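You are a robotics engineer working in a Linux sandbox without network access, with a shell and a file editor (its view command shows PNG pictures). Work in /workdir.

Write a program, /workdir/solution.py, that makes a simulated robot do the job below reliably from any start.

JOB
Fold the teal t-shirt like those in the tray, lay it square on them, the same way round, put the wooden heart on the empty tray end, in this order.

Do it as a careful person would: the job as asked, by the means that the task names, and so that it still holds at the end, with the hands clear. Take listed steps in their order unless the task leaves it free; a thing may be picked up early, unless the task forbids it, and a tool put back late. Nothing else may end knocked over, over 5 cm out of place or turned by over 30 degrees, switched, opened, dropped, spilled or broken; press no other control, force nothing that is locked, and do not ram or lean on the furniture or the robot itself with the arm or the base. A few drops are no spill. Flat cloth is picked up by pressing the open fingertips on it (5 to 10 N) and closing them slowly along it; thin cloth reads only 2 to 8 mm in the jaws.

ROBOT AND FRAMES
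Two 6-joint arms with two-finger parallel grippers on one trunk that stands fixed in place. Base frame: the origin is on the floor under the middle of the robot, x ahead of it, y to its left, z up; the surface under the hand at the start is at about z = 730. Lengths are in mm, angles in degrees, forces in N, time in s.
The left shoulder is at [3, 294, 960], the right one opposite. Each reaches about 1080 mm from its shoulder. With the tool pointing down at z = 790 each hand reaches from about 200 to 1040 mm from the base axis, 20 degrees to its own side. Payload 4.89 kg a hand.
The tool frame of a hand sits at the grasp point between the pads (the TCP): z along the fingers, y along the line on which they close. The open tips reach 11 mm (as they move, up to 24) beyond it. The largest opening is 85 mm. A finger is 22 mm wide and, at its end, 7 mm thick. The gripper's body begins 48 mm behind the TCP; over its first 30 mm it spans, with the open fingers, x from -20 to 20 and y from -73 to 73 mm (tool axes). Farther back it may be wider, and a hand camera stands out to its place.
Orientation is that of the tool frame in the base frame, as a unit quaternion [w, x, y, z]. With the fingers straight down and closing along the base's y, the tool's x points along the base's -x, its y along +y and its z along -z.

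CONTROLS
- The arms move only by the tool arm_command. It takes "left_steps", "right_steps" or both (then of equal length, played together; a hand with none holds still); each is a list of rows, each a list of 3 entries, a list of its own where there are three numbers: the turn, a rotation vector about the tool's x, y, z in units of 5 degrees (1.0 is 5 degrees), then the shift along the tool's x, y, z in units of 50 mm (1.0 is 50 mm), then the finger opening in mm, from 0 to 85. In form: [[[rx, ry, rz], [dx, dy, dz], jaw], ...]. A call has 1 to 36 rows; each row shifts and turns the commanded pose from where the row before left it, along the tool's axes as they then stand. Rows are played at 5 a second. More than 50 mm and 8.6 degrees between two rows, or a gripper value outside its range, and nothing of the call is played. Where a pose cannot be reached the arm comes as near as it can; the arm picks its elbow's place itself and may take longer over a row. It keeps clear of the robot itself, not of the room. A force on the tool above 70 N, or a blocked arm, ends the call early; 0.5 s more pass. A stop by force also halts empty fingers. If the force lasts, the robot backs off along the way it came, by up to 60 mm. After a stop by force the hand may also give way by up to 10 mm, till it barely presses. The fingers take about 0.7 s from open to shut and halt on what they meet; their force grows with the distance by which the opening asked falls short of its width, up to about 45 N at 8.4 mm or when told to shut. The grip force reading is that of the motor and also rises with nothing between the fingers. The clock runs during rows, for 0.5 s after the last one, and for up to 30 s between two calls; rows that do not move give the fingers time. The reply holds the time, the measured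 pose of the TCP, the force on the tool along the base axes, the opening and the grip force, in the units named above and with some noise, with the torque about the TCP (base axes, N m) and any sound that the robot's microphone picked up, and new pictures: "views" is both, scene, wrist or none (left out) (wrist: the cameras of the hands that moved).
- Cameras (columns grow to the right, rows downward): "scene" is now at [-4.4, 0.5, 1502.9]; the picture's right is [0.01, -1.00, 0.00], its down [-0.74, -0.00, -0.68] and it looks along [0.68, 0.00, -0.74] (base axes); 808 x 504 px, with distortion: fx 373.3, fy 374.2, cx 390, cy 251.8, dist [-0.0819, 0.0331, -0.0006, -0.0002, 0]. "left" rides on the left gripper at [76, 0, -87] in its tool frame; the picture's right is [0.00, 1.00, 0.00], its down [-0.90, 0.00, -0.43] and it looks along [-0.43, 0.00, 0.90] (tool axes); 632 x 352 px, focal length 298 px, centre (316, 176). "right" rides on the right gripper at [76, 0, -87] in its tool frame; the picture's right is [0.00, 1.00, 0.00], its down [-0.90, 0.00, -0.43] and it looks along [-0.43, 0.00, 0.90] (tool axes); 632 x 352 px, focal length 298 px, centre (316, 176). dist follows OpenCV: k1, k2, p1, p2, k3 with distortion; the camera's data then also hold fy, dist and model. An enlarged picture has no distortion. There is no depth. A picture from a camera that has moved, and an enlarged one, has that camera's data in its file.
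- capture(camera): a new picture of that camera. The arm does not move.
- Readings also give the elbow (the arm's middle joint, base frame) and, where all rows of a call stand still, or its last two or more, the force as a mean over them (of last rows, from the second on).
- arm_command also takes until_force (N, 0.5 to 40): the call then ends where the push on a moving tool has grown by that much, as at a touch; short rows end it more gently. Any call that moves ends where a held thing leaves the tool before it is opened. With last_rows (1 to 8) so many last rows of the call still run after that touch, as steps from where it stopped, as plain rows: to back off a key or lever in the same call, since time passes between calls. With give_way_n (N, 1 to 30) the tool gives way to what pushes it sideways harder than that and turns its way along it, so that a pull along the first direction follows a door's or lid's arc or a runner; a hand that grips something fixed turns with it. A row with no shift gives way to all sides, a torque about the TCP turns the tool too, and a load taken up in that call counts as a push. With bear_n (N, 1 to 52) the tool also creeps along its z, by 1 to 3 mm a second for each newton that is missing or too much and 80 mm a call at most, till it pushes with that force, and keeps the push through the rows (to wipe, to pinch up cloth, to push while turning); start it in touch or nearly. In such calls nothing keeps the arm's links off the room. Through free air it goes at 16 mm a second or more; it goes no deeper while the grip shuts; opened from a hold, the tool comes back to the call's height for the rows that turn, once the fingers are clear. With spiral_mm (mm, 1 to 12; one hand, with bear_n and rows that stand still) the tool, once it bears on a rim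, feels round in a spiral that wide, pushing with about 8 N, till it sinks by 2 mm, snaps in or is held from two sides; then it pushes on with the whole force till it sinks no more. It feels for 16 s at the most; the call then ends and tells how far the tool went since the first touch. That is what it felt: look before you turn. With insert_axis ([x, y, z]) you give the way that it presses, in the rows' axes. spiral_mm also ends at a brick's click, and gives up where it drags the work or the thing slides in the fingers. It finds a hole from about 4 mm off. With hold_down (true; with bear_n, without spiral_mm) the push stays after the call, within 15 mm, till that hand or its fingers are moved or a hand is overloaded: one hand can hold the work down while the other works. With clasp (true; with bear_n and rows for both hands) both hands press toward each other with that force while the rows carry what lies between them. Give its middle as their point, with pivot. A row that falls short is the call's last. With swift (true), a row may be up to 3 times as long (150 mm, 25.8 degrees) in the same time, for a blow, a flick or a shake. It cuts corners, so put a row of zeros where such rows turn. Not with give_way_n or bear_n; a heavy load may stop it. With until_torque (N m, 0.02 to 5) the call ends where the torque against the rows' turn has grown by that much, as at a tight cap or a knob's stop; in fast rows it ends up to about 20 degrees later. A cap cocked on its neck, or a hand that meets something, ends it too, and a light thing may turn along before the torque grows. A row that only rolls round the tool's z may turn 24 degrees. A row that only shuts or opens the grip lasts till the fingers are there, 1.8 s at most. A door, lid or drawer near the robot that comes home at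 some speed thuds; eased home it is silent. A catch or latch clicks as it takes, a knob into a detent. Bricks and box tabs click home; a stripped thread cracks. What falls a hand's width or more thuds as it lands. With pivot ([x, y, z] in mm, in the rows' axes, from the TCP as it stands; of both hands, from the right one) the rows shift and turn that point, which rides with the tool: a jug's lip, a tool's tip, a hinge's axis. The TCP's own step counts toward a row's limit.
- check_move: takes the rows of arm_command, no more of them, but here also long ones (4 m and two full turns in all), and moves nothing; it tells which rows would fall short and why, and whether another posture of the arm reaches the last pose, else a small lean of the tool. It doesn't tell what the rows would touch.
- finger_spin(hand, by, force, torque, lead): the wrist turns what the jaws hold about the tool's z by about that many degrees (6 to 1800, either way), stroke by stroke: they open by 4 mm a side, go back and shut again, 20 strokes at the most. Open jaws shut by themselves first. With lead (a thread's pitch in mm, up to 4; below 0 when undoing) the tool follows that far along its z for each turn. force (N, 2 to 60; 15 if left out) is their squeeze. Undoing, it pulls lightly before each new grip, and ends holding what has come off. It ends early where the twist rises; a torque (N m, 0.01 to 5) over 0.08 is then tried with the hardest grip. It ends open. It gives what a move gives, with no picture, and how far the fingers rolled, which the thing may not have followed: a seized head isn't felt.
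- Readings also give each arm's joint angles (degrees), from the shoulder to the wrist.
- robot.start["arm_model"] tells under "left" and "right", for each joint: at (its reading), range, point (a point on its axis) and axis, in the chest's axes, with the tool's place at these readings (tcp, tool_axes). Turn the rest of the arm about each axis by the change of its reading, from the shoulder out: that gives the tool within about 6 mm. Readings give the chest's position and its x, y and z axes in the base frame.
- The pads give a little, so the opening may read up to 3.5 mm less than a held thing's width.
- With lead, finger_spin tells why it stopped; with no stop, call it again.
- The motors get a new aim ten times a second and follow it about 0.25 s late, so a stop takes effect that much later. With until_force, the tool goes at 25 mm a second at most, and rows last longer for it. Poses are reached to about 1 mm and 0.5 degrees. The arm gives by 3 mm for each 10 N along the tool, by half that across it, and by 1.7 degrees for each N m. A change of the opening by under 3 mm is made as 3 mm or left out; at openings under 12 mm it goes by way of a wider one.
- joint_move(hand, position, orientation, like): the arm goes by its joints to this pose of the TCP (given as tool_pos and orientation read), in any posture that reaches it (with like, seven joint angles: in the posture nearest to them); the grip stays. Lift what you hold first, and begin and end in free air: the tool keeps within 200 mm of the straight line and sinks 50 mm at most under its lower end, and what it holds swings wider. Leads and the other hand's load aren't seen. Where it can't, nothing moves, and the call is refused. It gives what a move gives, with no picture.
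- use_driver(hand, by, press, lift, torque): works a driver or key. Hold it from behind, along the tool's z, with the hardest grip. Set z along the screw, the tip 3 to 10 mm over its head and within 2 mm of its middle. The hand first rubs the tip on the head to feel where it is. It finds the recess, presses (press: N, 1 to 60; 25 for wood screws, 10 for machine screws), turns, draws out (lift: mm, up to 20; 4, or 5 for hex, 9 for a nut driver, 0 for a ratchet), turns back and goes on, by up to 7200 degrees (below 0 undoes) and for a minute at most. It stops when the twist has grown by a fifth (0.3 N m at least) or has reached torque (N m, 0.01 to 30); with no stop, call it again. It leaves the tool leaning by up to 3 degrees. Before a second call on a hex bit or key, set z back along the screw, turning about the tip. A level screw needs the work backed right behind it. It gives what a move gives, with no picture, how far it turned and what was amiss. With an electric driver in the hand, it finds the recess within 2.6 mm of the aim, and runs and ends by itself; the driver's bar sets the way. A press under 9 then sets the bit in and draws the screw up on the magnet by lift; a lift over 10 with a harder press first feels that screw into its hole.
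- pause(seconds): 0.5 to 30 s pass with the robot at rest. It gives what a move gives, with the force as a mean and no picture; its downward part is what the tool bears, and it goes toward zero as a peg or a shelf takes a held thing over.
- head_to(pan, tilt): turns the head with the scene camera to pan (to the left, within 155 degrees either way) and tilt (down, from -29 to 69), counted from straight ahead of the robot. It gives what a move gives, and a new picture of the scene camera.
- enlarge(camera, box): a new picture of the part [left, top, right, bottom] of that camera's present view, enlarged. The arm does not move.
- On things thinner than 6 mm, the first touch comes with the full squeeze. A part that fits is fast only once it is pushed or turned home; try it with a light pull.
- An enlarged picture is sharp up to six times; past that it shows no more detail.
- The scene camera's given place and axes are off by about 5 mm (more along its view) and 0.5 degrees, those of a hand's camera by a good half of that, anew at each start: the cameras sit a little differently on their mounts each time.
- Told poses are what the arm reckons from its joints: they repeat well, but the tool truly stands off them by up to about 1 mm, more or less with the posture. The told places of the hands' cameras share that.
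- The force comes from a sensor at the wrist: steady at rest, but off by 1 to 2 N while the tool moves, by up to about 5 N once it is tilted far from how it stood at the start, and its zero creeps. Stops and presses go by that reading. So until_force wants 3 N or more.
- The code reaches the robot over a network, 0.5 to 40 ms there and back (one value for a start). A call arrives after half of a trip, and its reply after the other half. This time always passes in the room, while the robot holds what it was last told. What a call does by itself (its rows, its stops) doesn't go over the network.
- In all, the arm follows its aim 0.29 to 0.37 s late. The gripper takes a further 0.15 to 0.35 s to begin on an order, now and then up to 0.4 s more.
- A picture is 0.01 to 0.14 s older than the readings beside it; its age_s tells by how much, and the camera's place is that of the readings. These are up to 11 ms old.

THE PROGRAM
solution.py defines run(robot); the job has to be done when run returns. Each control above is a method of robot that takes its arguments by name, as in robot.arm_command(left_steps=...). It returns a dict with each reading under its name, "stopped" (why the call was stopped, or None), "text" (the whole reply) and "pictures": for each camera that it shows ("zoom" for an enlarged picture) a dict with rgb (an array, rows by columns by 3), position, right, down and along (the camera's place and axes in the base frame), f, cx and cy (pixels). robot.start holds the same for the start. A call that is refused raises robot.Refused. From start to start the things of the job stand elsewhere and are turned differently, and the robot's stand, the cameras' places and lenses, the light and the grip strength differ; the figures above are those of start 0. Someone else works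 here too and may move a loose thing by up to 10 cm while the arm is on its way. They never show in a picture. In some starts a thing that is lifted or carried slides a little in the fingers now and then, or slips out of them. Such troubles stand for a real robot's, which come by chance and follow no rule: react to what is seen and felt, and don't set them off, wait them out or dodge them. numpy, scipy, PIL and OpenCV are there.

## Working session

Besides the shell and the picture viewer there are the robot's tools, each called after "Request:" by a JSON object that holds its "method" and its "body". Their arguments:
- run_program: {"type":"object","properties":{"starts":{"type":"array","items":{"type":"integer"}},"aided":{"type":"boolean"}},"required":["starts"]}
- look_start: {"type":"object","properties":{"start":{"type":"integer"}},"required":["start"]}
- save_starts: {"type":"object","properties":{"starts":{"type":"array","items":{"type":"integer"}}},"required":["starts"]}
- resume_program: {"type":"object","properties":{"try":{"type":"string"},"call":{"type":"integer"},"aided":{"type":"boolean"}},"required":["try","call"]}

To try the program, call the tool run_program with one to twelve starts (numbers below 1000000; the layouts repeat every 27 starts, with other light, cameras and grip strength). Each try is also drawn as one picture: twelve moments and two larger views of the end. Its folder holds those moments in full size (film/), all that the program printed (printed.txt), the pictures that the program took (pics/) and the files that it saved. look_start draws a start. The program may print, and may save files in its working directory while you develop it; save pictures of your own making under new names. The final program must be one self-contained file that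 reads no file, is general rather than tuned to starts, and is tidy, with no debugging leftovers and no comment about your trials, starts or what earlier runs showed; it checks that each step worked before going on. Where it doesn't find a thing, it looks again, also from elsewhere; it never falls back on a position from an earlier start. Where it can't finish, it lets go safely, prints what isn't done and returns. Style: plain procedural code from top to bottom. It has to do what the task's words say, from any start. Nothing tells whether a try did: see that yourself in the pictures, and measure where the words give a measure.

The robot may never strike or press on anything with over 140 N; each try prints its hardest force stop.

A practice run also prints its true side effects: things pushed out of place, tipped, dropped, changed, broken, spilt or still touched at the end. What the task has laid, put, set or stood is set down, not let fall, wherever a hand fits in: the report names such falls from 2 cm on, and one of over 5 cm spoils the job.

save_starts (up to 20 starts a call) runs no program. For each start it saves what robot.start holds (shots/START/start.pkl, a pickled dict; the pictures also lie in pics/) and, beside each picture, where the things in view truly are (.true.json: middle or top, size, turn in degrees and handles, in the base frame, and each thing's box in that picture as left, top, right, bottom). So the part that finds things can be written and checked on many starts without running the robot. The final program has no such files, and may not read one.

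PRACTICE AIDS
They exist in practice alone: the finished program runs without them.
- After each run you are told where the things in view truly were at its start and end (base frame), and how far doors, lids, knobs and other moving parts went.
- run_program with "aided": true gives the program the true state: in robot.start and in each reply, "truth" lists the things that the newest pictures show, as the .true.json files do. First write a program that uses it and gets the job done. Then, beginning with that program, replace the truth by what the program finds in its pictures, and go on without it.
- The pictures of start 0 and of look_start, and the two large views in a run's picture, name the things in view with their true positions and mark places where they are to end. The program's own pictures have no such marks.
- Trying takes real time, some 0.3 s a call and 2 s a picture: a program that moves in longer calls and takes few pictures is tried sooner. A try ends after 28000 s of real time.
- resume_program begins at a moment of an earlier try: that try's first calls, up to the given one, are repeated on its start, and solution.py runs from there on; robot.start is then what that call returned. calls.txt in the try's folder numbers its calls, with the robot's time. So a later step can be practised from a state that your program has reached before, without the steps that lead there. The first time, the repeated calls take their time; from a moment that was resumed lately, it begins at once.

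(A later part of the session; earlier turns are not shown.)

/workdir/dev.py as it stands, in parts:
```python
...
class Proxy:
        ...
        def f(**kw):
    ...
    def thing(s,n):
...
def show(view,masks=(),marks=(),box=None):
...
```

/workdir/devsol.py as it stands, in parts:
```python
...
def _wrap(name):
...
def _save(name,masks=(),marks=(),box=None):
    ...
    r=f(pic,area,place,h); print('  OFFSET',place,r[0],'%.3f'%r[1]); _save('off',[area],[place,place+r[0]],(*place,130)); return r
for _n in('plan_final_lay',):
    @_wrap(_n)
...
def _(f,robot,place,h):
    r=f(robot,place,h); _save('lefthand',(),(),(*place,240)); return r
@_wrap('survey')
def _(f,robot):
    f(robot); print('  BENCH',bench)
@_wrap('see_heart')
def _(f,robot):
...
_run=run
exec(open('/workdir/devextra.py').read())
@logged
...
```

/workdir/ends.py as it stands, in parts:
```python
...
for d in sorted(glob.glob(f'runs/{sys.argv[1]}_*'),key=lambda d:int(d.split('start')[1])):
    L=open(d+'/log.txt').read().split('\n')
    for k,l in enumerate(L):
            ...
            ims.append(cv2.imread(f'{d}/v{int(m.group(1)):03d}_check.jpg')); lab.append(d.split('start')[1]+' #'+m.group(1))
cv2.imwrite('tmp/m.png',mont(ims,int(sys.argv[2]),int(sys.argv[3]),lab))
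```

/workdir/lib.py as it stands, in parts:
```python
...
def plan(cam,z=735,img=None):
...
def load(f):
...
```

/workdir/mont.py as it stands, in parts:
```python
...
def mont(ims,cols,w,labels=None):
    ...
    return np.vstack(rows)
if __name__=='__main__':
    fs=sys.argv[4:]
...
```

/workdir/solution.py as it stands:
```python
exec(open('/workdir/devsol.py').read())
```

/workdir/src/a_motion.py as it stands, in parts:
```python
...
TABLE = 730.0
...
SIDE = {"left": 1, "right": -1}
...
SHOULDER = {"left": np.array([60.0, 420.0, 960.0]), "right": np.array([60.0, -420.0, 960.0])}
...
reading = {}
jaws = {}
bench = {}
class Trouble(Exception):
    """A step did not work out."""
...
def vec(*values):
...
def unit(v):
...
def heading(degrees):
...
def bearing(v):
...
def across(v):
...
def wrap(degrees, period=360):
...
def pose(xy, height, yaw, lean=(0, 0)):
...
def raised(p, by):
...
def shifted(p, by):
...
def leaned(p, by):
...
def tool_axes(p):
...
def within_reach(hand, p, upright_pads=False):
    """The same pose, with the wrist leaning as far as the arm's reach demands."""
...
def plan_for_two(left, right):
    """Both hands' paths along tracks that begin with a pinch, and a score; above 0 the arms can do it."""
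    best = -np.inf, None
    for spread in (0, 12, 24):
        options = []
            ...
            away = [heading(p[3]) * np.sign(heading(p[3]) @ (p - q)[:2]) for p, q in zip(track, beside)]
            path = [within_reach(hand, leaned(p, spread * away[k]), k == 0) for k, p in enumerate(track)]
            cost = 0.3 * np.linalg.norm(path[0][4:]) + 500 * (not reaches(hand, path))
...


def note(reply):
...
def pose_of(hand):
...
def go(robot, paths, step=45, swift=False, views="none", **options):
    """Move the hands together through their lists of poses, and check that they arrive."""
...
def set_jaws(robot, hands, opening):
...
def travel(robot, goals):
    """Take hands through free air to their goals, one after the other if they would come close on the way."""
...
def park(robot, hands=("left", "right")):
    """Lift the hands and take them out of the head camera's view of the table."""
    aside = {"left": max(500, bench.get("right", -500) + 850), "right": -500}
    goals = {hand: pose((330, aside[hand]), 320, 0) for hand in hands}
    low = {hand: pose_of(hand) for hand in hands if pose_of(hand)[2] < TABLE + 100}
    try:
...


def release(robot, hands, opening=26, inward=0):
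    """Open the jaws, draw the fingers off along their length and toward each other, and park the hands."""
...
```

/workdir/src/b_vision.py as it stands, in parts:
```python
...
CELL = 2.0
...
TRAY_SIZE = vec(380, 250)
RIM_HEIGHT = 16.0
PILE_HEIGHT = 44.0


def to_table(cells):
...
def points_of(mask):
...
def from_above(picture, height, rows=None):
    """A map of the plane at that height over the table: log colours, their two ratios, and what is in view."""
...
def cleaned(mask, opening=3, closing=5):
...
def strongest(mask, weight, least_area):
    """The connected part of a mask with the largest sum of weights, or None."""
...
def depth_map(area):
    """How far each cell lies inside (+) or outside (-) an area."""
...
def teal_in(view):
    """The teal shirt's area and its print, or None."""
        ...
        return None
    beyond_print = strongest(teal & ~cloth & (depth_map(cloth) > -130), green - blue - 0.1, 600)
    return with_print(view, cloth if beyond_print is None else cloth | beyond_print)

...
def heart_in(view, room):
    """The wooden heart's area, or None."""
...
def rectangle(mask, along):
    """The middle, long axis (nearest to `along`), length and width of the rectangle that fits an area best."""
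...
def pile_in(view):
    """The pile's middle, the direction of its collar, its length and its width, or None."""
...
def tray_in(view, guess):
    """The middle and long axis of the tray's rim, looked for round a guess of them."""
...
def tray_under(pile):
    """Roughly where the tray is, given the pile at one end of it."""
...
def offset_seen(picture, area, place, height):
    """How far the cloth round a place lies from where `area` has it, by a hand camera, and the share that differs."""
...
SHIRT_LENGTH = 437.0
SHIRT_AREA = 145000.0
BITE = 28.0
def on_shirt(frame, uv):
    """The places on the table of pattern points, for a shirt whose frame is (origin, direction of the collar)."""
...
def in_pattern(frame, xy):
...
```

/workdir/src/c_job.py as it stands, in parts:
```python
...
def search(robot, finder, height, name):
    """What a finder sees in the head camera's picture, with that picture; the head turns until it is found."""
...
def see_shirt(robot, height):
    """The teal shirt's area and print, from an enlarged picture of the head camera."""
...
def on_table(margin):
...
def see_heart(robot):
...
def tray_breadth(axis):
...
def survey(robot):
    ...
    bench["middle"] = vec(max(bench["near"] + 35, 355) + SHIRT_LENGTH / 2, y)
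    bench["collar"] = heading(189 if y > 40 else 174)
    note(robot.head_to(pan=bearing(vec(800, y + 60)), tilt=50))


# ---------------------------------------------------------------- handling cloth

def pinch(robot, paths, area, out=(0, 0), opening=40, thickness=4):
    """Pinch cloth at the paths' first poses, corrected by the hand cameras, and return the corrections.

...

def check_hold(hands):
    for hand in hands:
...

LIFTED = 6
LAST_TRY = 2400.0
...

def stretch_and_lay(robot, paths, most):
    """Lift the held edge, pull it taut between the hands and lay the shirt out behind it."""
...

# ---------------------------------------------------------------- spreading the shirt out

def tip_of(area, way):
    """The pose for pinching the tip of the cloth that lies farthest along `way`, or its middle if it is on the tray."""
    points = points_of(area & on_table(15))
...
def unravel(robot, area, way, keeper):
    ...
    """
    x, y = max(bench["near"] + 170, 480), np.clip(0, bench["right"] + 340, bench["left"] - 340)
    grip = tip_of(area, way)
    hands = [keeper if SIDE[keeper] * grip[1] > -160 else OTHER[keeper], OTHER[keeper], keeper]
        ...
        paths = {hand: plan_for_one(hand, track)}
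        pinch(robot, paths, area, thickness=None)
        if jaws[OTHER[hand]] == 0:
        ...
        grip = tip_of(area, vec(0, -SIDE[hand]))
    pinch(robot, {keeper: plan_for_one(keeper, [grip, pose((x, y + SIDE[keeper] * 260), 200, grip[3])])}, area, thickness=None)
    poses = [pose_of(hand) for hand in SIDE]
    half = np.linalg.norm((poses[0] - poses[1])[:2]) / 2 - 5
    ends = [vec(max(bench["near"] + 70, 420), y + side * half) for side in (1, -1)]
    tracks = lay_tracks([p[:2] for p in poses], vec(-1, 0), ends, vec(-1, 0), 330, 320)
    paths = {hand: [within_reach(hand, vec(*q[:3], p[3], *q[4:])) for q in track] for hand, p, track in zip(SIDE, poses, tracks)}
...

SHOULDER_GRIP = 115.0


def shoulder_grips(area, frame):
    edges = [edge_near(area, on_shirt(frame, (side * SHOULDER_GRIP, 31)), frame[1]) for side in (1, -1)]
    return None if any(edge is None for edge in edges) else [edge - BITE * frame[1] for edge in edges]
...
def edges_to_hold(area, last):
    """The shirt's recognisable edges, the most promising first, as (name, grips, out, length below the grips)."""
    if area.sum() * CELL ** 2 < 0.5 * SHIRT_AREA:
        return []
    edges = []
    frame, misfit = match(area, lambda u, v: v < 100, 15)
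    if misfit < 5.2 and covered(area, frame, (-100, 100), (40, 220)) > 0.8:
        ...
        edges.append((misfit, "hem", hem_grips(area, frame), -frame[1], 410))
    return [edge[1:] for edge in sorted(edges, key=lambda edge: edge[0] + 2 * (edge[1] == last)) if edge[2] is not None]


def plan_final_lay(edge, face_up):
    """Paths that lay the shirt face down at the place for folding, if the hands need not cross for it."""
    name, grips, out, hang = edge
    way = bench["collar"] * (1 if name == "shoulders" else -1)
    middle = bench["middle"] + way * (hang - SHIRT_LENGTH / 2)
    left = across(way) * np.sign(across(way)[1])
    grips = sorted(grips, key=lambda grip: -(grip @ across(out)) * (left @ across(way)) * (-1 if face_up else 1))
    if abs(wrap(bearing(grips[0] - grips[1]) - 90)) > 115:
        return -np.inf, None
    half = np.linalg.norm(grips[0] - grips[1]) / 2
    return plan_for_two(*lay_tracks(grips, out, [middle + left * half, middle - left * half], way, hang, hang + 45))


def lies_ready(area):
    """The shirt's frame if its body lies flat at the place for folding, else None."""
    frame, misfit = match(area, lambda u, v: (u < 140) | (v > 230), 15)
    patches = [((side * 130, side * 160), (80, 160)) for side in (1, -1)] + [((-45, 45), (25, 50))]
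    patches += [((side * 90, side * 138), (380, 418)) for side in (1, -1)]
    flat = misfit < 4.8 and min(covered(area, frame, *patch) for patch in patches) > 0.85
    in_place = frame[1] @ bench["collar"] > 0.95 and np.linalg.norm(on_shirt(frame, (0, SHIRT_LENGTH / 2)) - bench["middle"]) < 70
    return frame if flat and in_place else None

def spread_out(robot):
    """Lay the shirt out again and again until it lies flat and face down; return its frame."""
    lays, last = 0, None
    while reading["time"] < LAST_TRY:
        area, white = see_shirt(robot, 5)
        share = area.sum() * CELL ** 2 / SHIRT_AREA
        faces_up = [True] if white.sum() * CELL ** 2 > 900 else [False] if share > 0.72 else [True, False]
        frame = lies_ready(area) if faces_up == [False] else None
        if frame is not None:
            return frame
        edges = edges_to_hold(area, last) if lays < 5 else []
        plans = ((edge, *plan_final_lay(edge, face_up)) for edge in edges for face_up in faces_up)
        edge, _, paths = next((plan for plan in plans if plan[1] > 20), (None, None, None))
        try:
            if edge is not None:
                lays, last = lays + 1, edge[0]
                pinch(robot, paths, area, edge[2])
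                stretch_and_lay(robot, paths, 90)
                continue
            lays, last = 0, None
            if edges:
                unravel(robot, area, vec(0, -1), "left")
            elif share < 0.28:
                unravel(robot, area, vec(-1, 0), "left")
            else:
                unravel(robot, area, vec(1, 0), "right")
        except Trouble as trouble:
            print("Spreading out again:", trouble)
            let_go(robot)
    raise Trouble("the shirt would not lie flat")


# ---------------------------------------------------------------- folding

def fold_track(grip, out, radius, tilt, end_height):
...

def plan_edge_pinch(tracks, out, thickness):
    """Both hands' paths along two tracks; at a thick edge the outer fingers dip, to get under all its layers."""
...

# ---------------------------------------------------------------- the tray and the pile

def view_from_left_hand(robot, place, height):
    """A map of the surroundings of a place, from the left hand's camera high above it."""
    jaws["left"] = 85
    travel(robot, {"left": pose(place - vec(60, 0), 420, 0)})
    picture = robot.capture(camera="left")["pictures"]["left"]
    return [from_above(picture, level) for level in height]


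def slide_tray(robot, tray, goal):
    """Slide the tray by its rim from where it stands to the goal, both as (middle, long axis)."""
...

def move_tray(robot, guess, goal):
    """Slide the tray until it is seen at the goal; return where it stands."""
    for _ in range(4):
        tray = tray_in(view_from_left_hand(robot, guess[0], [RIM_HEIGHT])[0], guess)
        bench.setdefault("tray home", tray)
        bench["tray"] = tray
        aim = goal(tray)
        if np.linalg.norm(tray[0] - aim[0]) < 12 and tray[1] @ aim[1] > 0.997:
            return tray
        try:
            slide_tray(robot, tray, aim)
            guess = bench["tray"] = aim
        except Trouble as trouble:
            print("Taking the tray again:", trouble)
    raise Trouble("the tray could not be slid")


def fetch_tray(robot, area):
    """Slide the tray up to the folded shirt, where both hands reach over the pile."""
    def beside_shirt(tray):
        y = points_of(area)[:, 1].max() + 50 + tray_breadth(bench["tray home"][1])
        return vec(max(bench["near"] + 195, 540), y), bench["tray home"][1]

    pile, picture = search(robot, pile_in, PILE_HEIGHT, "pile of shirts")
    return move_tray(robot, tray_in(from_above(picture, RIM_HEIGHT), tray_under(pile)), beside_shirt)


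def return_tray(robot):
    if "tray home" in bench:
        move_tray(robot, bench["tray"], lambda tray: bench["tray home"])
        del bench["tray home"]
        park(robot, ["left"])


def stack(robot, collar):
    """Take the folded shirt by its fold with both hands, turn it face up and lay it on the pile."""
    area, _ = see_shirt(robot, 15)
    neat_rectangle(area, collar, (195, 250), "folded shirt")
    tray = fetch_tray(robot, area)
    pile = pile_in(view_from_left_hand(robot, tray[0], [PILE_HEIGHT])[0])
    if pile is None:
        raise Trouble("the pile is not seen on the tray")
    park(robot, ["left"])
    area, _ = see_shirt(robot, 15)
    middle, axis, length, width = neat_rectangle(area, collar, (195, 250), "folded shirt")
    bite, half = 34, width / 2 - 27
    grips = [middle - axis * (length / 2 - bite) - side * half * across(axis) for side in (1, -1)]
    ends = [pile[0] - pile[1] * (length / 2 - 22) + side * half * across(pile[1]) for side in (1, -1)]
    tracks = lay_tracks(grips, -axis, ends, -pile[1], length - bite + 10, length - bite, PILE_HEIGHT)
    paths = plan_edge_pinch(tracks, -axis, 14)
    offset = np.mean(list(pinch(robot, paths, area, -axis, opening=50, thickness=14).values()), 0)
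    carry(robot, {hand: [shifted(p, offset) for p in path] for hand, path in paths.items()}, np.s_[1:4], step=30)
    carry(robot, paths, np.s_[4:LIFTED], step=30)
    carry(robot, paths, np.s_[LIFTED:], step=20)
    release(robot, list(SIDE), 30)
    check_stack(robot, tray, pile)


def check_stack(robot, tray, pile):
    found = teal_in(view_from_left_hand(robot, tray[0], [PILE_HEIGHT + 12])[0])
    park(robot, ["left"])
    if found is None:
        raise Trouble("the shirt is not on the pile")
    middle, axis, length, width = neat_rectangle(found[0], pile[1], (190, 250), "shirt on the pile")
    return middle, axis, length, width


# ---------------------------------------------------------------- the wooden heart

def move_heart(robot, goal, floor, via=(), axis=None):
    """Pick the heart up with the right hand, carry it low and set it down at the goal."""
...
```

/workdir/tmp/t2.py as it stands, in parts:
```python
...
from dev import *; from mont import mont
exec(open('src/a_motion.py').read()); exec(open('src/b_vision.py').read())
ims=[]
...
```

```bash
cd /workdir; mkdir -p tmp/src_v2; cp src/*.py tmp/src_v2/; python3 - <<'E'
import re
def sub(f,a,b):
    s=open(f).read(); assert s.count(a)==1,(f,a[:60],s.count(a)); open(f,'w').write(s.replace(a,b))
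def between(f,a,b,new):
    s=open(f).read(); i=s.index(a); j=s.index(b,i) if b else len(s); open(f,'w').write(s[:i]+new+s[j:])
A,B,C='src/a_motion.py','src/b_vision.py','src/c_job.py'
sub(A,'''    for spread in (0, 12, 24):''','''    for spread in (0, 13, 19):''')
sub(A,'''leaned(p, spread * away[k]), k == 0)''','''leaned(p, (spread if k else min(spread, 13)) * away[k]), k == 0)''')
sub(A,'''    aside = {"left": max(500, bench.get("right", -500) + 850), "right": -500}
''','''    aside = {"left": max(500, bench.get("right", -500) + 850), "right": min(-500, bench.get("right", -500))}
''')
sub(B,'''    beyond_print = strongest(teal & ~cloth & (depth_map(cloth) > -130), green - blue - 0.1, 600)
''','''    alike = np.hypot(green - np.median(green[cloth]), blue - np.median(blue[cloth])) < 0.1
    beyond_print = strongest(cleaned(teal & alike & ~cloth & (depth_map(cloth) > -130)), green - blue - 0.1, 600)
''')
between(C,'def pinch(','def check_hold','''def look_closely(robot, poses, area, thickness):
    """Hover over poses on the cloth; return how far the hand cameras see it from where `area` has it."""
    travel(robot, {hand: raised(p, 130) for hand, p in poses.items()})
    offsets = {}
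    for hand, p in poses.items():
        picture = robot.capture(camera=hand)["pictures"][hand]
        offsets[hand], differs = offset_seen(picture, area, p[:2], p[2] - TABLE + thickness)
        if differs > 0.2:
            raise Trouble("the shirt is no longer where it was seen")
    return offsets


def pinch(robot, paths, area, out=(0, 0), opening=40, thickness=None):
    """Pinch cloth at the paths' first poses, corrected by the hand cameras, and return the corrections.

    At an edge that faces along `out`, the inner finger stays put and the outer one sweeps the edge up to it.
    Where no thickness is given, the hands feel for the cloth.
    """
    sweep = np.asarray(out) * (opening / 2 - 2)
    jaws.update({hand: opening for hand in paths})
    offsets = look_closely(robot, {hand: shifted(path[0], sweep) for hand, path in paths.items()}, area, thickness or 10)
    starts = {hand: raised(shifted(path[0], sweep + offsets[hand]), 0.2 * np.linalg.norm(path[0][4:]))
              for hand, path in paths.items()}
    if thickness is None:
        go(robot, {hand: [raised(p, 75)] for hand, p in starts.items()})
        go(robot, {hand: [raised(p, 5)] for hand, p in starts.items()}, step=6, until_force=6)
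    else:
        go(robot, {hand: [raised(p, thickness + 30), raised(p, thickness + 2)] for hand, p in starts.items()})
    rows, steps = 4 if thickness is None or thickness < 6 else 8, {}
    for hand, p in starts.items():
        follow = tool_axes(p).T @ vec(*-sweep, 0) / rows / 50
        steps[hand + "_steps"] = [[[0, 0, 0], (follow * (k > 1)).tolist(), opening * max(0, 1 - k / rows)] for k in range(rows + 2)]
        jaws[hand] = 0
    note(robot.arm_command(**steps, bear_n=8, views="none"))
    check_hold(paths)
    return offsets


''')
between(C,'LIFTED = 6','def stretch_and_lay','''def lay_tracks(grips, out, ends, way, hang, lead, floors=(0, 0)):
    """Tracks of two grips on an edge that faces along `out`: peel the cloth up, then lay it out along `way`.

    The cloth hangs down by `hang`, and its free end touches down `lead` before the grips' `ends`.
    The floors are the heights from which it is taken and on which it is laid.
    """
    line, final = grips[0] - grips[1], ends[0] - ends[1]
    yaw, turn, top = bearing(out) - 90, wrap(bearing(final) - bearing(line)), max(floors) + hang + 45
    halfway = (np.mean(grips, 0) - 0.55 * hang * out + np.mean(ends, 0) - lead * way) / 2
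    tracks = []
    for grip, end, side in zip(grips, ends, (0.5, -0.5)):
        track = [pose(grip - back * hang * out, floors[0] + up * hang, yaw) for back, up in ((0, 0), (0.1, 0.4), (0.4, 0.85))]
        track.append(pose(grip - 0.55 * hang * out, top, yaw))
        track.append(pose(halfway + side * np.linalg.norm(line) * heading(bearing(line) + turn / 2), top, yaw + turn / 2))
        track.append(pose(end - lead * way, top, yaw + turn, 5 * way))
        track += [pose(end - back * lead * way, floors[1] + 18 + up * (hang - 18), yaw + turn, tilt * way) for back, up, tilt in
                  ((1, 1, 10), (0.72, 0.8, 18), (0.35, 0.48, 28), (0.1, 0.2, 36), (0, 0, 38))]
        tracks.append(track)
    return tracks


def plan_lay(grips, out, middle, way, hang, lead):
    """A score and paths that lay the shirt out by two grips, the left hand's first, unless the hands would cross."""
    if abs(wrap(bearing(grips[0] - grips[1]) - 90)) > 115:
        return -np.inf, None
    half = across(way) * np.sign(across(way)[1]) * np.linalg.norm(grips[0] - grips[1]) / 2
    return plan_for_two(*lay_tracks(grips, out, [middle + half, middle - half], way, hang, lead))


''')
sub(C,'''# ---------------------------------------------------------------- handling cloth
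''','''# ---------------------------------------------------------------- handling cloth

LIFTED = 6  # the poses of a lay's track up to where the cloth hangs free
''' + '\n')
sub(C,'''    bench["collar"] = heading(189 if y > 40 else 174)
''','''    bench["collar"] = heading(189 if y > 40 else 174)
    bench["open"] = vec(max(bench["near"] + 70, 420), np.clip(0, bench["right"] + 340, bench["left"] - 340))
''')
sub(C,'''    x, y = max(bench["near"] + 170, 480), np.clip(0, bench["right"] + 340, bench["left"] - 340)
''','''    x, y = bench["open"] + vec(70, 0)
''')
sub(C,"pinch(robot, paths, area, thickness=None)","pinch(robot, paths, area)")
sub(C,"200, grip[3])])}, area, thickness=None)","200, grip[3])])}, area)")
sub(C,'''    ends = [vec(max(bench["near"] + 70, 420), y + side * half) for side in (1, -1)]
''','''    ends = [bench["open"] + vec(0, side * half) for side in (1, -1)]
''')
sub(C,'''SHOULDER_GRIP = 115.0


''','')
sub(C,"(side * SHOULDER_GRIP, 31)","(side * 115, 31)")
sub(C,'''    if area.sum() * CELL ** 2 < 0.5 * SHIRT_AREA:
        return []
    edges = []
''','''    edges = []
''')
between(C,'def plan_final_lay','def lies_ready','''def plan_final_lay(edge, face_up):
    """A score and paths that lay the shirt face down at the place for folding."""
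    name, grips, out, hang = edge
    way = bench["collar"] * (1 if name == "shoulders" else -1)
    grips = sorted(grips, key=lambda grip: -(grip @ across(out)) * np.sign(way[0]) * (-1 if face_up else 1))
    return plan_lay(grips, out, bench["middle"] + way * (hang - SHIRT_LENGTH / 2), way, hang, hang + 45)


def plan_corner_lay(area):
    """A score and paths that take the shirt's far corner and one next to it, and lay it out toward the robot."""
    plans = [(-np.inf, None)]
    for side in (1, -1):
        tips = [tip_of(area, unit(way))[:2] for way in (vec(1, 0.25 * side), vec(-0.25, side))]
        out = side * across(unit(tips[0] - tips[1]))
        if np.linalg.norm(tips[0] - tips[1]) > 190:
            plans += [plan_lay(grips, out, bench["open"], vec(-1, 0), 400, 400) for grips in (tips, tips[::-1])]
    return max(plans, key=lambda plan: plan[0])


''')
between(C,'def spread_out','# ---------------------------------------------------------------- folding','''def spread_out(robot):
    """Lay the shirt out again and again until it lies flat and face down; return its frame."""
    lays = []
    while reading["time"] < LAST_TRY:
        area, white = see_shirt(robot, 5)
        share = area.sum() * CELL ** 2 / SHIRT_AREA
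        faces_up = [True] if white.sum() * CELL ** 2 > 900 else [False] if share > 0.72 else [True, False]
        frame = lies_ready(area) if faces_up == [False] and share > 0.8 else None
        if frame is not None:
            return frame
        edges = edges_to_hold(area, lays[-1:]) if share > 0.5 and len(lays) < 7 else []
        plans = ((edge, *plan_final_lay(edge, face_up)) for edge in edges for face_up in faces_up)
        edge, score, paths = next((plan for plan in plans if plan[1] > 30), (None, 0, None))
        if edge is None and share > 0.35 and len(lays) < 7 and lays[-2:] != ["corners", "corners"]:
            score, paths = plan_corner_lay(area)
        try:
            if edge is not None:
                lays.append(edge[0])
                pinch(robot, paths, area, edge[2], thickness=4)
                stretch_and_lay(robot, paths, 90)
            elif score > 30:
                lays.append("corners")
                pinch(robot, paths, area)
                stretch_and_lay(robot, paths, 260)
            else:
                lays.clear()
                unravel(robot, area, *((vec(-1, 0), "left") if share < 0.28 else (vec(1, 0), "right")))
        except Trouble as trouble:
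            print("Spreading out again:", trouble)
            let_go(robot)
    raise Trouble("the shirt would not lie flat")


''')
sub(C,"2 * (edge[1] == last))","2 * (edge[1] in last))")
sub(C,'''# ---------------------------------------------------------------- spreading the shirt out
''','''# ---------------------------------------------------------------- spreading the shirt out

LAST_TRY = 2400.0
''' + '\n')
between(C,'def plan_edge_pinch','# ---------------------------------------------------------------- the tray and the pile','''def plan_either_way(tracks):
    """A score and paths for two tracks, whichever hand takes which."""
    return max((plan_for_two(*order) for order in (tracks, tracks[::-1])), key=lambda plan: plan[0])


def repeat(robot, step, times):
    """Do a step until it works, and return what it returns."""
    for attempt in range(times):
        try:
            return step(robot)
        except (Trouble, robot.Refused) as trouble:
            if attempt == times - 1:
                raise
            print("Trying again:", trouble)
            let_go(robot)


def fold_over(robot, paths, first, last):
    """Take the pinched edge along the paths, whose two ends are corrected by `first` and `last`, and let it go."""
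    shifts = {hand: np.linspace(first[hand], last[hand], len(paths[hand])) for hand in paths}
    carry(robot, {hand: list(map(shifted, paths[hand], shifts[hand])) for hand in paths}, np.s_[1:], step=30)
    release(robot, list(SIDE))


def pinch_side(robot, frame, side):
    """Pinch a side by its sleeve and its hem, to fold it in; the hem goes in a little further."""
    area, _ = see_shirt(robot, 4)
    out = side * across(frame[1])
    uv = in_pattern(frame, points_of(area)) * vec(side, 1)
    sleeve = np.clip(uv[(uv[:, 0] > uv[uv[:, 1] < 220, 0].max() - 35) & (uv[:, 1] < 220), 1].mean(), 100, 140)
    hem = uv[(uv[:, 0] > 100) & (uv[:, 0] < 135), 1].max(initial=0) - 22
    opposite = -uv[np.abs(uv[:, 1] - hem + 20) < 10, 0].min(initial=0)
    tracks = []
    for v, line, end_height in ((sleeve, 90, 22), (hem, 80 if opposite > 120 else np.clip(160 - opposite, 68, 88), 18)):
        u = uv[np.abs(uv[:, 1] - v) < 5, 0].max(initial=0) - BITE
        if u < line + 15 or hem < 380:
            raise Trouble("a side of the shirt is out of shape")
        tracks.append(fold_track(on_shirt(frame, (side * u, v)), out, u - line, 40, end_height))
    score, paths = plan_either_way(tracks)
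    if score < -10:
        raise Trouble("the hands cannot both take the shirt's side")
    offsets = pinch(robot, paths, area, out, thickness=4)
    return paths, offsets, offsets


def neat_rectangle(area, along, lengths, name):
    """The rectangle of a folded shirt, after checking its size and that nothing sticks out."""
    middle, axis, length, width = rectangle(area, along)
    beyond = (np.abs(in_pattern((middle, axis), points_of(area))) - vec(width, length) / 2).max()
    if not (lengths[0] < length < lengths[1] and 152 < width < 202 and beyond < 22):
        raise Trouble(f"the {name} is not neat")
    return middle, axis, length, width


def pinch_hem(robot, collar):
    """Pinch the hem through all its layers, to bring it up to just below the collar."""
    area, _ = see_shirt(robot, 9)
    frame = neat_rectangle(area, collar, (395, 460), "shirt with its sides folded in")[:2]
    uv = in_pattern(frame, points_of(area))
    top, bottom = np.percentile(uv[:, 1], [0.3, 99])
    chest, hem = (np.percentile(uv[np.abs(uv[:, 1] - v) < 20, 0], [1, 99]) for v in (top + 70, bottom - 30))
    tracks = []
    for u in hem.mean() + vec(1, -1) * max(55, np.ptp(hem) / 2 - 24):
        v = uv[np.abs(uv[:, 0] - u) < 10, 1].max() - BITE
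        track = fold_track(on_shirt(frame, (u, v)), -frame[1], (v - top - 58) / 2, 35, 30)
        tracks.append(list(map(shifted, track, np.linspace(0, (chest - hem).mean() * across(frame[1]), len(track)))))
    score, paths = plan_either_way(tracks)
    if score < -10:
        raise Trouble("the hands cannot both take the hem")
    over_collar = {hand: pose(path[-1][:2] + 25 * frame[1], 0, path[-1][3], path[0][4:]) for hand, path in paths.items()}
    at_collar = np.mean(list(look_closely(robot, over_collar, area, 9).values()), 0)
    return paths, pinch(robot, paths, area, opening=46, thickness=9), dict.fromkeys(SIDE, at_collar)


def fold(robot):
    """Spread the shirt out and fold it; return the direction of its collar."""
    frame = spread_out(robot)
    for side in (1, -1):
        fold_over(robot, *repeat(robot, lambda robot: pinch_side(robot, frame, side), 3))
    fold_over(robot, *repeat(robot, lambda robot: pinch_hem(robot, frame[1]), 3))
    return frame[1]


''')
sub(C,'''        y = points_of(area)[:, 1].max() + 50 + tray_breadth(bench["tray home"][1])
        return vec(max(bench["near"] + 195, 540), y), bench["tray home"][1]
''','''        return vec(max(bench["near"] + 195, 540), points_of(area)[:, 1].max() + 25 + tray_breadth(axis)), axis
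''')
sub(C,'''    def beside_shirt(tray):
        return vec(max(bench["near"] + 195, 540), points_of(area)[:, 1].max() + 25 + tray_breadth(axis)), axis

    pile, picture = search(robot, pile_in, PILE_HEIGHT, "pile of shirts")
    return move_tray(robot, tray_in(from_above(picture, RIM_HEIGHT), tray_under(pile)), beside_shirt)
''','''    axis = heading(-4)
    goal = vec(max(bench["near"] + 200, 530), points_of(area)[:, 1].max() + 22 + tray_breadth(axis)), axis
    pile, picture = search(robot, pile_in, PILE_HEIGHT, "pile of shirts")
    move_tray(robot, tray_in(from_above(picture, RIM_HEIGHT), tray_under(pile)), goal)
''')
between(C,'def view_from_left_hand','def slide_tray','''def view_from_left_hand(robot, place, height):
    """A map of the surroundings of a place, from the left hand's camera high above it."""
    jaws["left"] = 85
    travel(robot, {"left": pose(place - vec(60, 0), 420, 0)})
    return from_above(robot.capture(camera="left")["pictures"]["left"], height)


''')
between(C,'def move_tray','def fetch_tray','''def move_tray(robot, guess, goal):
    """Slide the tray from about where it is guessed to stand until it is seen at the goal."""
    for attempt in range(6):
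        tray = guess = bench["tray"] = tray_in(view_from_left_hand(robot, guess[0], RIM_HEIGHT), guess)
        bench.setdefault("tray home", tray)
        if np.linalg.norm(tray[0] - goal[0]) < 12 + 2 * attempt and abs(wrap(bearing(tray[1]) - bearing(goal[1]))) < 5 + attempt:
            return
        try:
            slide_tray(robot, tray, goal)
            guess = bench["tray"] = goal
        except Trouble as trouble:
            print("Taking the tray again:", trouble)
    raise Trouble("the tray could not be slid")


''')
between(C,'def return_tray','# ---------------------------------------------------------------- the wooden heart','''def return_tray(robot):
    if "tray home" in bench:
        move_tray(robot, bench["tray"], bench["tray home"])
        del bench["tray home"]
        park(robot, ["left"])


def lay_on_pile(robot, area, along, floor, pile):
    """Take the folded shirt, which lies at the height `floor`, by its fold and lay it face up on the pile.

    Its ends first hang down beyond the pile, so that drawing them up onto it pulls both halves straight.
    """
    middle, axis, length, width = rectangle(area, along)
    uv = in_pattern((middle, axis), points_of(area))
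    left, right = np.percentile(uv[np.abs(uv[:, 1] - length / 2 + 30) < 15, 0], [1, 99])
    half, bite = max(55, (right - left) / 2 - 27), 34
    sides = (1, -1) if axis @ pile[1] > 0 else (-1, 1)
    grips = [on_shirt((middle, axis), ((left + right) / 2 + side * half, length / 2 - bite)) for side in sides]
    ends = [on_shirt(pile[:2], (side * half, min(length, 230) / 2 - 22)) for side in (1, -1)]
    for beyond, dip in itertools.product((50, 25, 0), (0,) if floor else (7, 0)):
        tracks = lay_tracks(grips, -axis, ends, -pile[1], length - bite + 10, length - bite + beyond, (floor, PILE_HEIGHT))
        score, paths = plan_for_two(*([leaned(track[0], -dip * axis)] + track[1:] for track in tracks))
        if score > 0:
            break
    else:
        raise Trouble("the hands cannot both reach over the pile")
    offset = np.mean(list(pinch(robot, paths, area, -axis, opening=50, thickness=14).values()), 0)
    carry(robot, {hand: [shifted(p, offset) for p in path] for hand, path in paths.items()}, np.s_[1:4], step=30)
    carry(robot, paths, np.s_[4:LIFTED], step=30)
    carry(robot, paths, np.s_[LIFTED:], step=20)
    release(robot, list(SIDE), 30)


def misfit_on(pile, area):
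    """How far the folded shirt's corners are from the pile's, or what sticks out of it, counted more heavily."""
    middle, axis, length, width = rectangle(area, pile[1])
    corners = np.array(list(itertools.product((0.5, -0.5), repeat=2)))
    apart = in_pattern(pile[:2], on_shirt((middle, axis), corners * (width, length))) - corners * pile[:1:-1]
    beyond = (np.abs(in_pattern((middle, axis), points_of(area))) - vec(width, length) / 2).max(0)
    return max(np.abs(apart).max(), abs(length - pile[2]), abs(width - pile[3]), *(beyond * (1.6, 1.1)))


def stack(robot, collar):
    """Fetch the tray and lay the folded shirt on the pile, again if it does not lie square on it."""
    area, _ = see_shirt(robot, 15)
    neat_rectangle(area, collar, (195, 250), "folded shirt")
    fetch_tray(robot, area)
    pile = pile_in(view_from_left_hand(robot, bench["tray"][0], PILE_HEIGHT))
    if pile is None:
        raise Trouble("the pile is not seen on the tray")
    park(robot, ["left"])
    repeat(robot, lambda robot: pick_up_folded(robot, collar, pile), 3)
    for allowed in (18, 20, 23):
        found = teal_in(view_from_left_hand(robot, bench["tray"][0], PILE_HEIGHT + 20))
        park(robot, ["left"])
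        if found is None or found[1].sum() * CELL ** 2 < 3000 or misfit_on(pile, found[0]) > 70:
            break
        if misfit_on(pile, found[0]) < allowed:
            return
        if allowed < 23:
            lay_on_pile(robot, found[0], pile[1], PILE_HEIGHT, pile)
    raise Trouble("the shirt does not lie neatly on the pile")


def pick_up_folded(robot, collar, pile):
    area, _ = see_shirt(robot, 15)
    lay_on_pile(robot, area, neat_rectangle(area, collar, (195, 250), "folded shirt")[1], 0, pile)


''')
between(C,'def move_heart',None,'''def hover_over_heart(robot, hand, place):
    """Bring the hand over the heart, and return the heart's points as that hand's camera sees them."""
    jaws[hand] = 66
    for _ in range(5):
        travel(robot, {hand: pose(place, 170, bearing(place - SHOULDER[hand][:2]))})
        heart = heart_in(from_above(robot.capture(camera=hand)["pictures"][hand], 14), on_table(-20))
        if heart is None:
            park(robot, [hand])
            place = see_heart(robot)
        elif np.linalg.norm(points_of(heart).mean(0) - place) > 40:
            place = points_of(heart).mean(0)
        else:
            return points_of(heart)
    raise Trouble("the heart is not where it was seen")


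def grip_on_heart(points, azimuth):
    """The place and yaw for taking the heart across its narrow way, with the fingers clear of the rim and the pile."""
    def cost(yaw):
        fingers = points.mean(0) + np.array([s * u * heading(yaw + 90) + v * heading(yaw)
                                             for s, u, v in itertools.product((1, -1), (30, 37, 44), (-12, 0, 12))])
        uv = in_pattern(bench["tray"], fingers)
        outside = (np.abs(uv) - TRAY_SIZE[::-1] / 2).max(1)
        blocked = (np.abs(outside) < 8) | ((outside < 0) & (uv[:, 1] < 90))
        return np.ptp(points @ heading(yaw + 90)) + 5 * blocked.sum() + 0.2 * max(0, abs(yaw - azimuth) - 45)

    yaw = min(azimuth + np.arange(-90, 91, 3), key=cost)
    spread = (points - points.mean(0)) @ heading(yaw + 90)
    return points.mean(0) + heading(yaw + 90) * (spread.max() + spread.min()) / 2, yaw


def move_heart(robot, place, goal, floor, axis=None):
    """Pick the heart up, carry it low and set it down at the goal; `axis` is that of a tray to be entered."""
    hand = min(SIDE, key=lambda hand: max(np.linalg.norm(xy - SHOULDER[hand][:2]) for xy in (place, goal)))
    points = hover_over_heart(robot, hand, place)
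    place, yaw = grip_on_heart(points, bearing(points.mean(0) - SHOULDER[hand][:2]))
    final, via = bearing(goal - SHOULDER[hand][:2]), []
    if axis is not None:
        final = bearing(axis) + np.clip(final - bearing(axis), -30, 30)
        aside = (place - goal) @ across(axis)
        via = [goal + np.clip(aside, -230, 230) * across(axis)]
    path = []
    for xy, up, angle in [(place, 1, yaw), (place, 26, yaw), *[(xy, 26, final) for xy in via + [goal]], (goal, floor - 6, final)]:
        path.append(pose(xy, up, angle))
    lean = max(np.linalg.norm(within_reach(hand, p, True)[4:]) for p in path)
    path = [raised(leaned(p, -lean * heading(p[3])), 0.2 * lean) for p in path]
    go(robot, {hand: [raised(path[0], 75)]})
    try:
        if go(robot, {hand: path[:1]}, step=6, until_force=6)["stopped"]:
            raise Trouble("a finger came down on something beside the heart")
        width = set_jaws(robot, [hand], 0)[hand + "_gripper_width"]
        if not 25 < width < 55:
            raise Trouble("the heart is not in the jaws")
        go(robot, {hand: path[1:-1]}, step=25)
        if abs(reading[hand + "_gripper_width"] - width) > 12:
            raise Trouble("the heart has slipped out")
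        go(robot, {hand: path[-1:]}, step=4, until_force=4)
        if reading[hand + "_gripper_width"] < 20:
            raise Trouble("the heart has slipped out")
    finally:
        set_jaws(robot, [hand], min(85, max(58, reading[hand + "_gripper_width"])))
        go(robot, {hand: [raised(pose_of(hand), 110)]})
        park(robot, [hand])


def clear_heart_away(robot):
    """Set the heart aside if it lies where the shirt is to be spread."""
    place = see_heart(robot)
    aside = vec(max(bench["middle"][0] + 290, 900), bench["right"] + 60)
    if place[0] < aside[0] + 60 and place[1] > bench["middle"][1] - 330 and np.linalg.norm(place - aside) > 50:
        move_heart(robot, place, aside, 0)


def heart_on_tray(robot):
    return (np.abs(in_pattern(bench["tray"], see_heart(robot)) - vec(0, EMPTY_END)) < (70, 35)).all()


def place_heart(robot):
    move_heart(robot, see_heart(robot), on_shirt(bench["tray"], (0, EMPTY_END)), 4, bench["tray"][1])
    if not heart_on_tray(robot):
        raise Trouble("the heart is not on the tray's empty end")


# ---------------------------------------------------------------- the job

def fold_and_stack(robot):
    return_tray(robot)
    stack(robot, fold(robot))


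def run(robot):
    bench.clear()
    note(robot.start)
    jaws.update(left=85, right=85)
    to_do = ["fold the shirt and lay it on the pile", "put the heart on the tray's empty end"]
    try:
        repeat(robot, survey, 2)
        repeat(robot, clear_heart_away, 5)
        repeat(robot, fold_and_stack, 5)
        to_do.pop(0)
        repeat(robot, place_heart, 7)
        repeat(robot, return_tray, 2)
        if not heart_on_tray(robot):
            repeat(robot, place_heart, 5)
        print("Done.")
    except (Trouble, robot.Refused) as trouble:
        print(f"Stopped: {trouble}. Not done: {'; '.join(to_do)}.")
        for step in (let_go, return_tray):
            try:
                step(robot)
            except (Trouble, robot.Refused) as trouble:
                print("While clearing up:", trouble)
''')
sub(B,"PILE_HEIGHT = 44.0\n","PILE_HEIGHT = 44.0\nEMPTY_END = 128.0\n")
s=open('devsol.py').read()
s=s.replace('''for _n in('plan_final_lay',):''','''@_wrap('plan_corner_lay')
def _(f,area):
    r=f(area); print('  PLAN','plan_corner','co',None if r[1] is None else [p[0][:2] for p in r[1].values()],'%.0f'%r[0]); return r
@_wrap('misfit_on')
def _(f,*a):
    r=f(*a); print('  MISFIT %.1f'%r); return r
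for _n in('plan_final_lay',):''').replace('''_save('lefthand',(),(),(*place,240)); return r''','''_save('lefthand',(),(),(*place,240)); print('  TRUTH',{k:v for k,v in (robot.thing('teal') or {}).items() if k!='box'}); return r''')
open('devsol.py','w').write(s)
open('devextra.py','w').write('''@_wrap('survey')
def _(f,robot):
    robot.cap=420; f(robot)
''')
E
sed -n 1,30p tmp/t6.py; python3 - <<'E'
import json
t=json.load(open('/workdir/shots/0/pics/000_scene.true.json')); 
for x in (t if isinstance(t,list) else t['things']): print(x)
E
```

```text
import sys,pickle,glob; sys.path.insert(0,'/workdir')
from dev import *
for f in sorted(glob.glob('src/*.py')): exec(open(f).read())
def info(pl):
    sc,p=pl
    if p is None: return 'x'
    return f"{sc:.0f}/{min(map(arm_gap,p['left'],p['right'])):.0f}/{max(np.linalg.norm(p[h][0][4:]) for h in p):.0f}"
L={0:(302,-530,232,-8),2:(334,-118,575,11),10:(404,-476,285,4),13:(192,-262,480,-8),14:(296,-156,595,6),21:(186,-632,125,-2),12:(248,-620,97,14),19:(292,-420,310,19),4:(292,-522,215,-17)}
for s,(xn,yr,yl,ty) in L.items():
    t=time.time(); bench.update(near=xn,right=yr,left=yl)
    y=max(min(-40,yl-290),yr+275); bench['middle']=vec(max(xn+50,390)+218,y); bench['collar']=heading(195 if y>40 or y<-130 else 168)
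    a=bench['collar']; fr=(bench['middle']+218*a,a); R=[]
    def both(tr): return max((plan_for_two(*o) for o in(tr,tr[::-1])),key=lambda p:p[0])
    for sd in(1,-1):
        out=sd*across(a); R.append(info(both([fold_track(on_shirt(fr,(sd*205,128)),out,116,40,22),fold_track(on_shirt(fr,(sd*129,415)),out,40,40,18)])))
    R.append(info(both([fold_track(on_shirt(fr,(u,409)),-a,178,35,28) for u in(66,-66)])))
    pk=on_shirt(fr,[(95,0),(-95,0),(95,229),(-95,229)]); d=heading(ty); tr=vec(max(xn+195,540),pk[:,1].max()+50+tray_breadth(d)); pc=tr+35*d
    g=[on_shirt(fr,(-k*66,195)) for k in(1,-1)]; e=[pc-d*72+k*66*across(d) for k in(1,-1)]
    R.append(info(plan_for_two(*lay_tracks(g,-a,e,-d,195,185,44))))
    yc=np.clip(0,yr+340,yl-340); R.append('| D')
    for th in(40,-40):
        b=heading(th); f2=(vec(max(xn+70,420)+200,yc+np.sign(th)*100),b); edge=('shoulders',[on_shirt(f2,(k*175,90)) for k in(1,-1)],b,355)
        R.append(info(plan_final_lay(edge,True))); pl=plan_crosswise_lay(edge); R.append(info(pl))
        ends=[pl[1][h][-1][:2] for h in SIDE]; w=unit((pl[1]['left'][-1]-pl[1]['left'][6])[:2]); R.append(f"y{ends[0][1]:.0f}")
        edge=('shoulders',ends,w,355); R+=[info(plan_final_lay(edge,fu)) for fu in(0,1)]; R.append('|')
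    edge=('hem',[on_shirt(fr,(k*137,409)) for k in(1,-1)],-a,410); R.append(info(plan_final_lay(edge,0))); R.append(info(plan_crosswise_lay(edge)))
    print(s,bench['middle'],tr,*R,f'{time.time()-t:.0f}s')
{'name': 'teal t-shirt', 'centre': [612.0, -378.0, 763.0], 'corners': [[500.0, -342.0, 742.0], [595.0, -458.0, 800.0], [706.0, -438.0, 735.0], [677.0, -280.0, 741.0]], 'top_z': 833.0, 'own_corners': [[533.0, -326.0, 732.0], [709.0, -305.0, 735.0], [680.0, -374.0, 731.0], [590.0, -381.0, 731.0]], 'lies_open': 0.18, 'neck': [677.0, -396.0, 732.0], 'box': [496, 242, 578, 306]}
{'name': 'wooden heart', 'centre': [857.0, -383.0, 739.0], 'size': [45.0, 40.0, 18.0], 'yaw': 137.0, 'tilt': 0, 'foot_top_z': [730.0, 748.0], 'box': [512, 205, 527, 217]}
{'name': 'empty tray end', 'top': [609.0, 401.0, 734.0], 'size': [220.0, 110.0], 'yaw': -98.0}
```

```bash
cd /workdir; sed -i 's/EMPTY_END = 128.0/EMPTY_END = 132.0/' src/b_vision.py; cat > tmp/t8.py <<'E'
import sys,glob,re; sys.path.insert(0,'/workdir')
from dev import *
from mont import mont
for f in sorted(glob.glob('src/*.py')): exec(open(f).read())
def setup(d):
    L=open(d+'/log.txt').read(); b=re.search(r'BENCH (.*)',L).group(1)
    bench.clear(); bench.update(eval(re.sub(r'(?<=\d)\.?\s+(?=-?\d)','.,',b),{'array':np.array,'np':np}))
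    bench["open"] = vec(max(bench["near"] + 70, 420), np.clip(0, bench["right"] + 340, bench["left"] - 340))
    t=bench['tray']; bench['tray']=(t[0],unit(t[1]))
    bench["collar"] = heading(189 if bench['middle'][1] > 40 else 174)
    return L
def states(d,who='spread_out'):
    L=setup(d); zs=sorted(glob.glob(d+'/pics/*_zoom.png')); S=re.findall(r'SEE (\w+)',L)
    return [z for z,s in zip(zs,S) if s==who]
if __name__=='__main__':
  ims=[]
  for d in sorted(glob.glob('runs/015_*')):
    for z in states(d)[1:]:
        v=from_above(lib.load(z),5); r=teal_in(v)
        if r is None: continue
        sh=r[0].sum()*4/SHIRT_AREA
        if sh<0.33 or (sh>0.72 and r[1].sum()*4<900): continue
        t=time.time(); sc,p=plan_corner_lay(r[0]); c=points_of(r[0]).mean(0)
        im=show(v,r,[q[0][:2] for q in p.values()] if p else (),(*c,330)).copy()
        cv2.putText(im,f'{d[14:]} a{sh:.2f} s{sc:.0f} w{r[1].sum()*4} {time.time()-t:.1f}s',(2,14),0,.5,(0,255,255),1); ims.append(im)
  cv2.imwrite('tmp/m.png',mont(ims,7,260))
E
python3 tmp/t8.py
```

```text
(no output)
```

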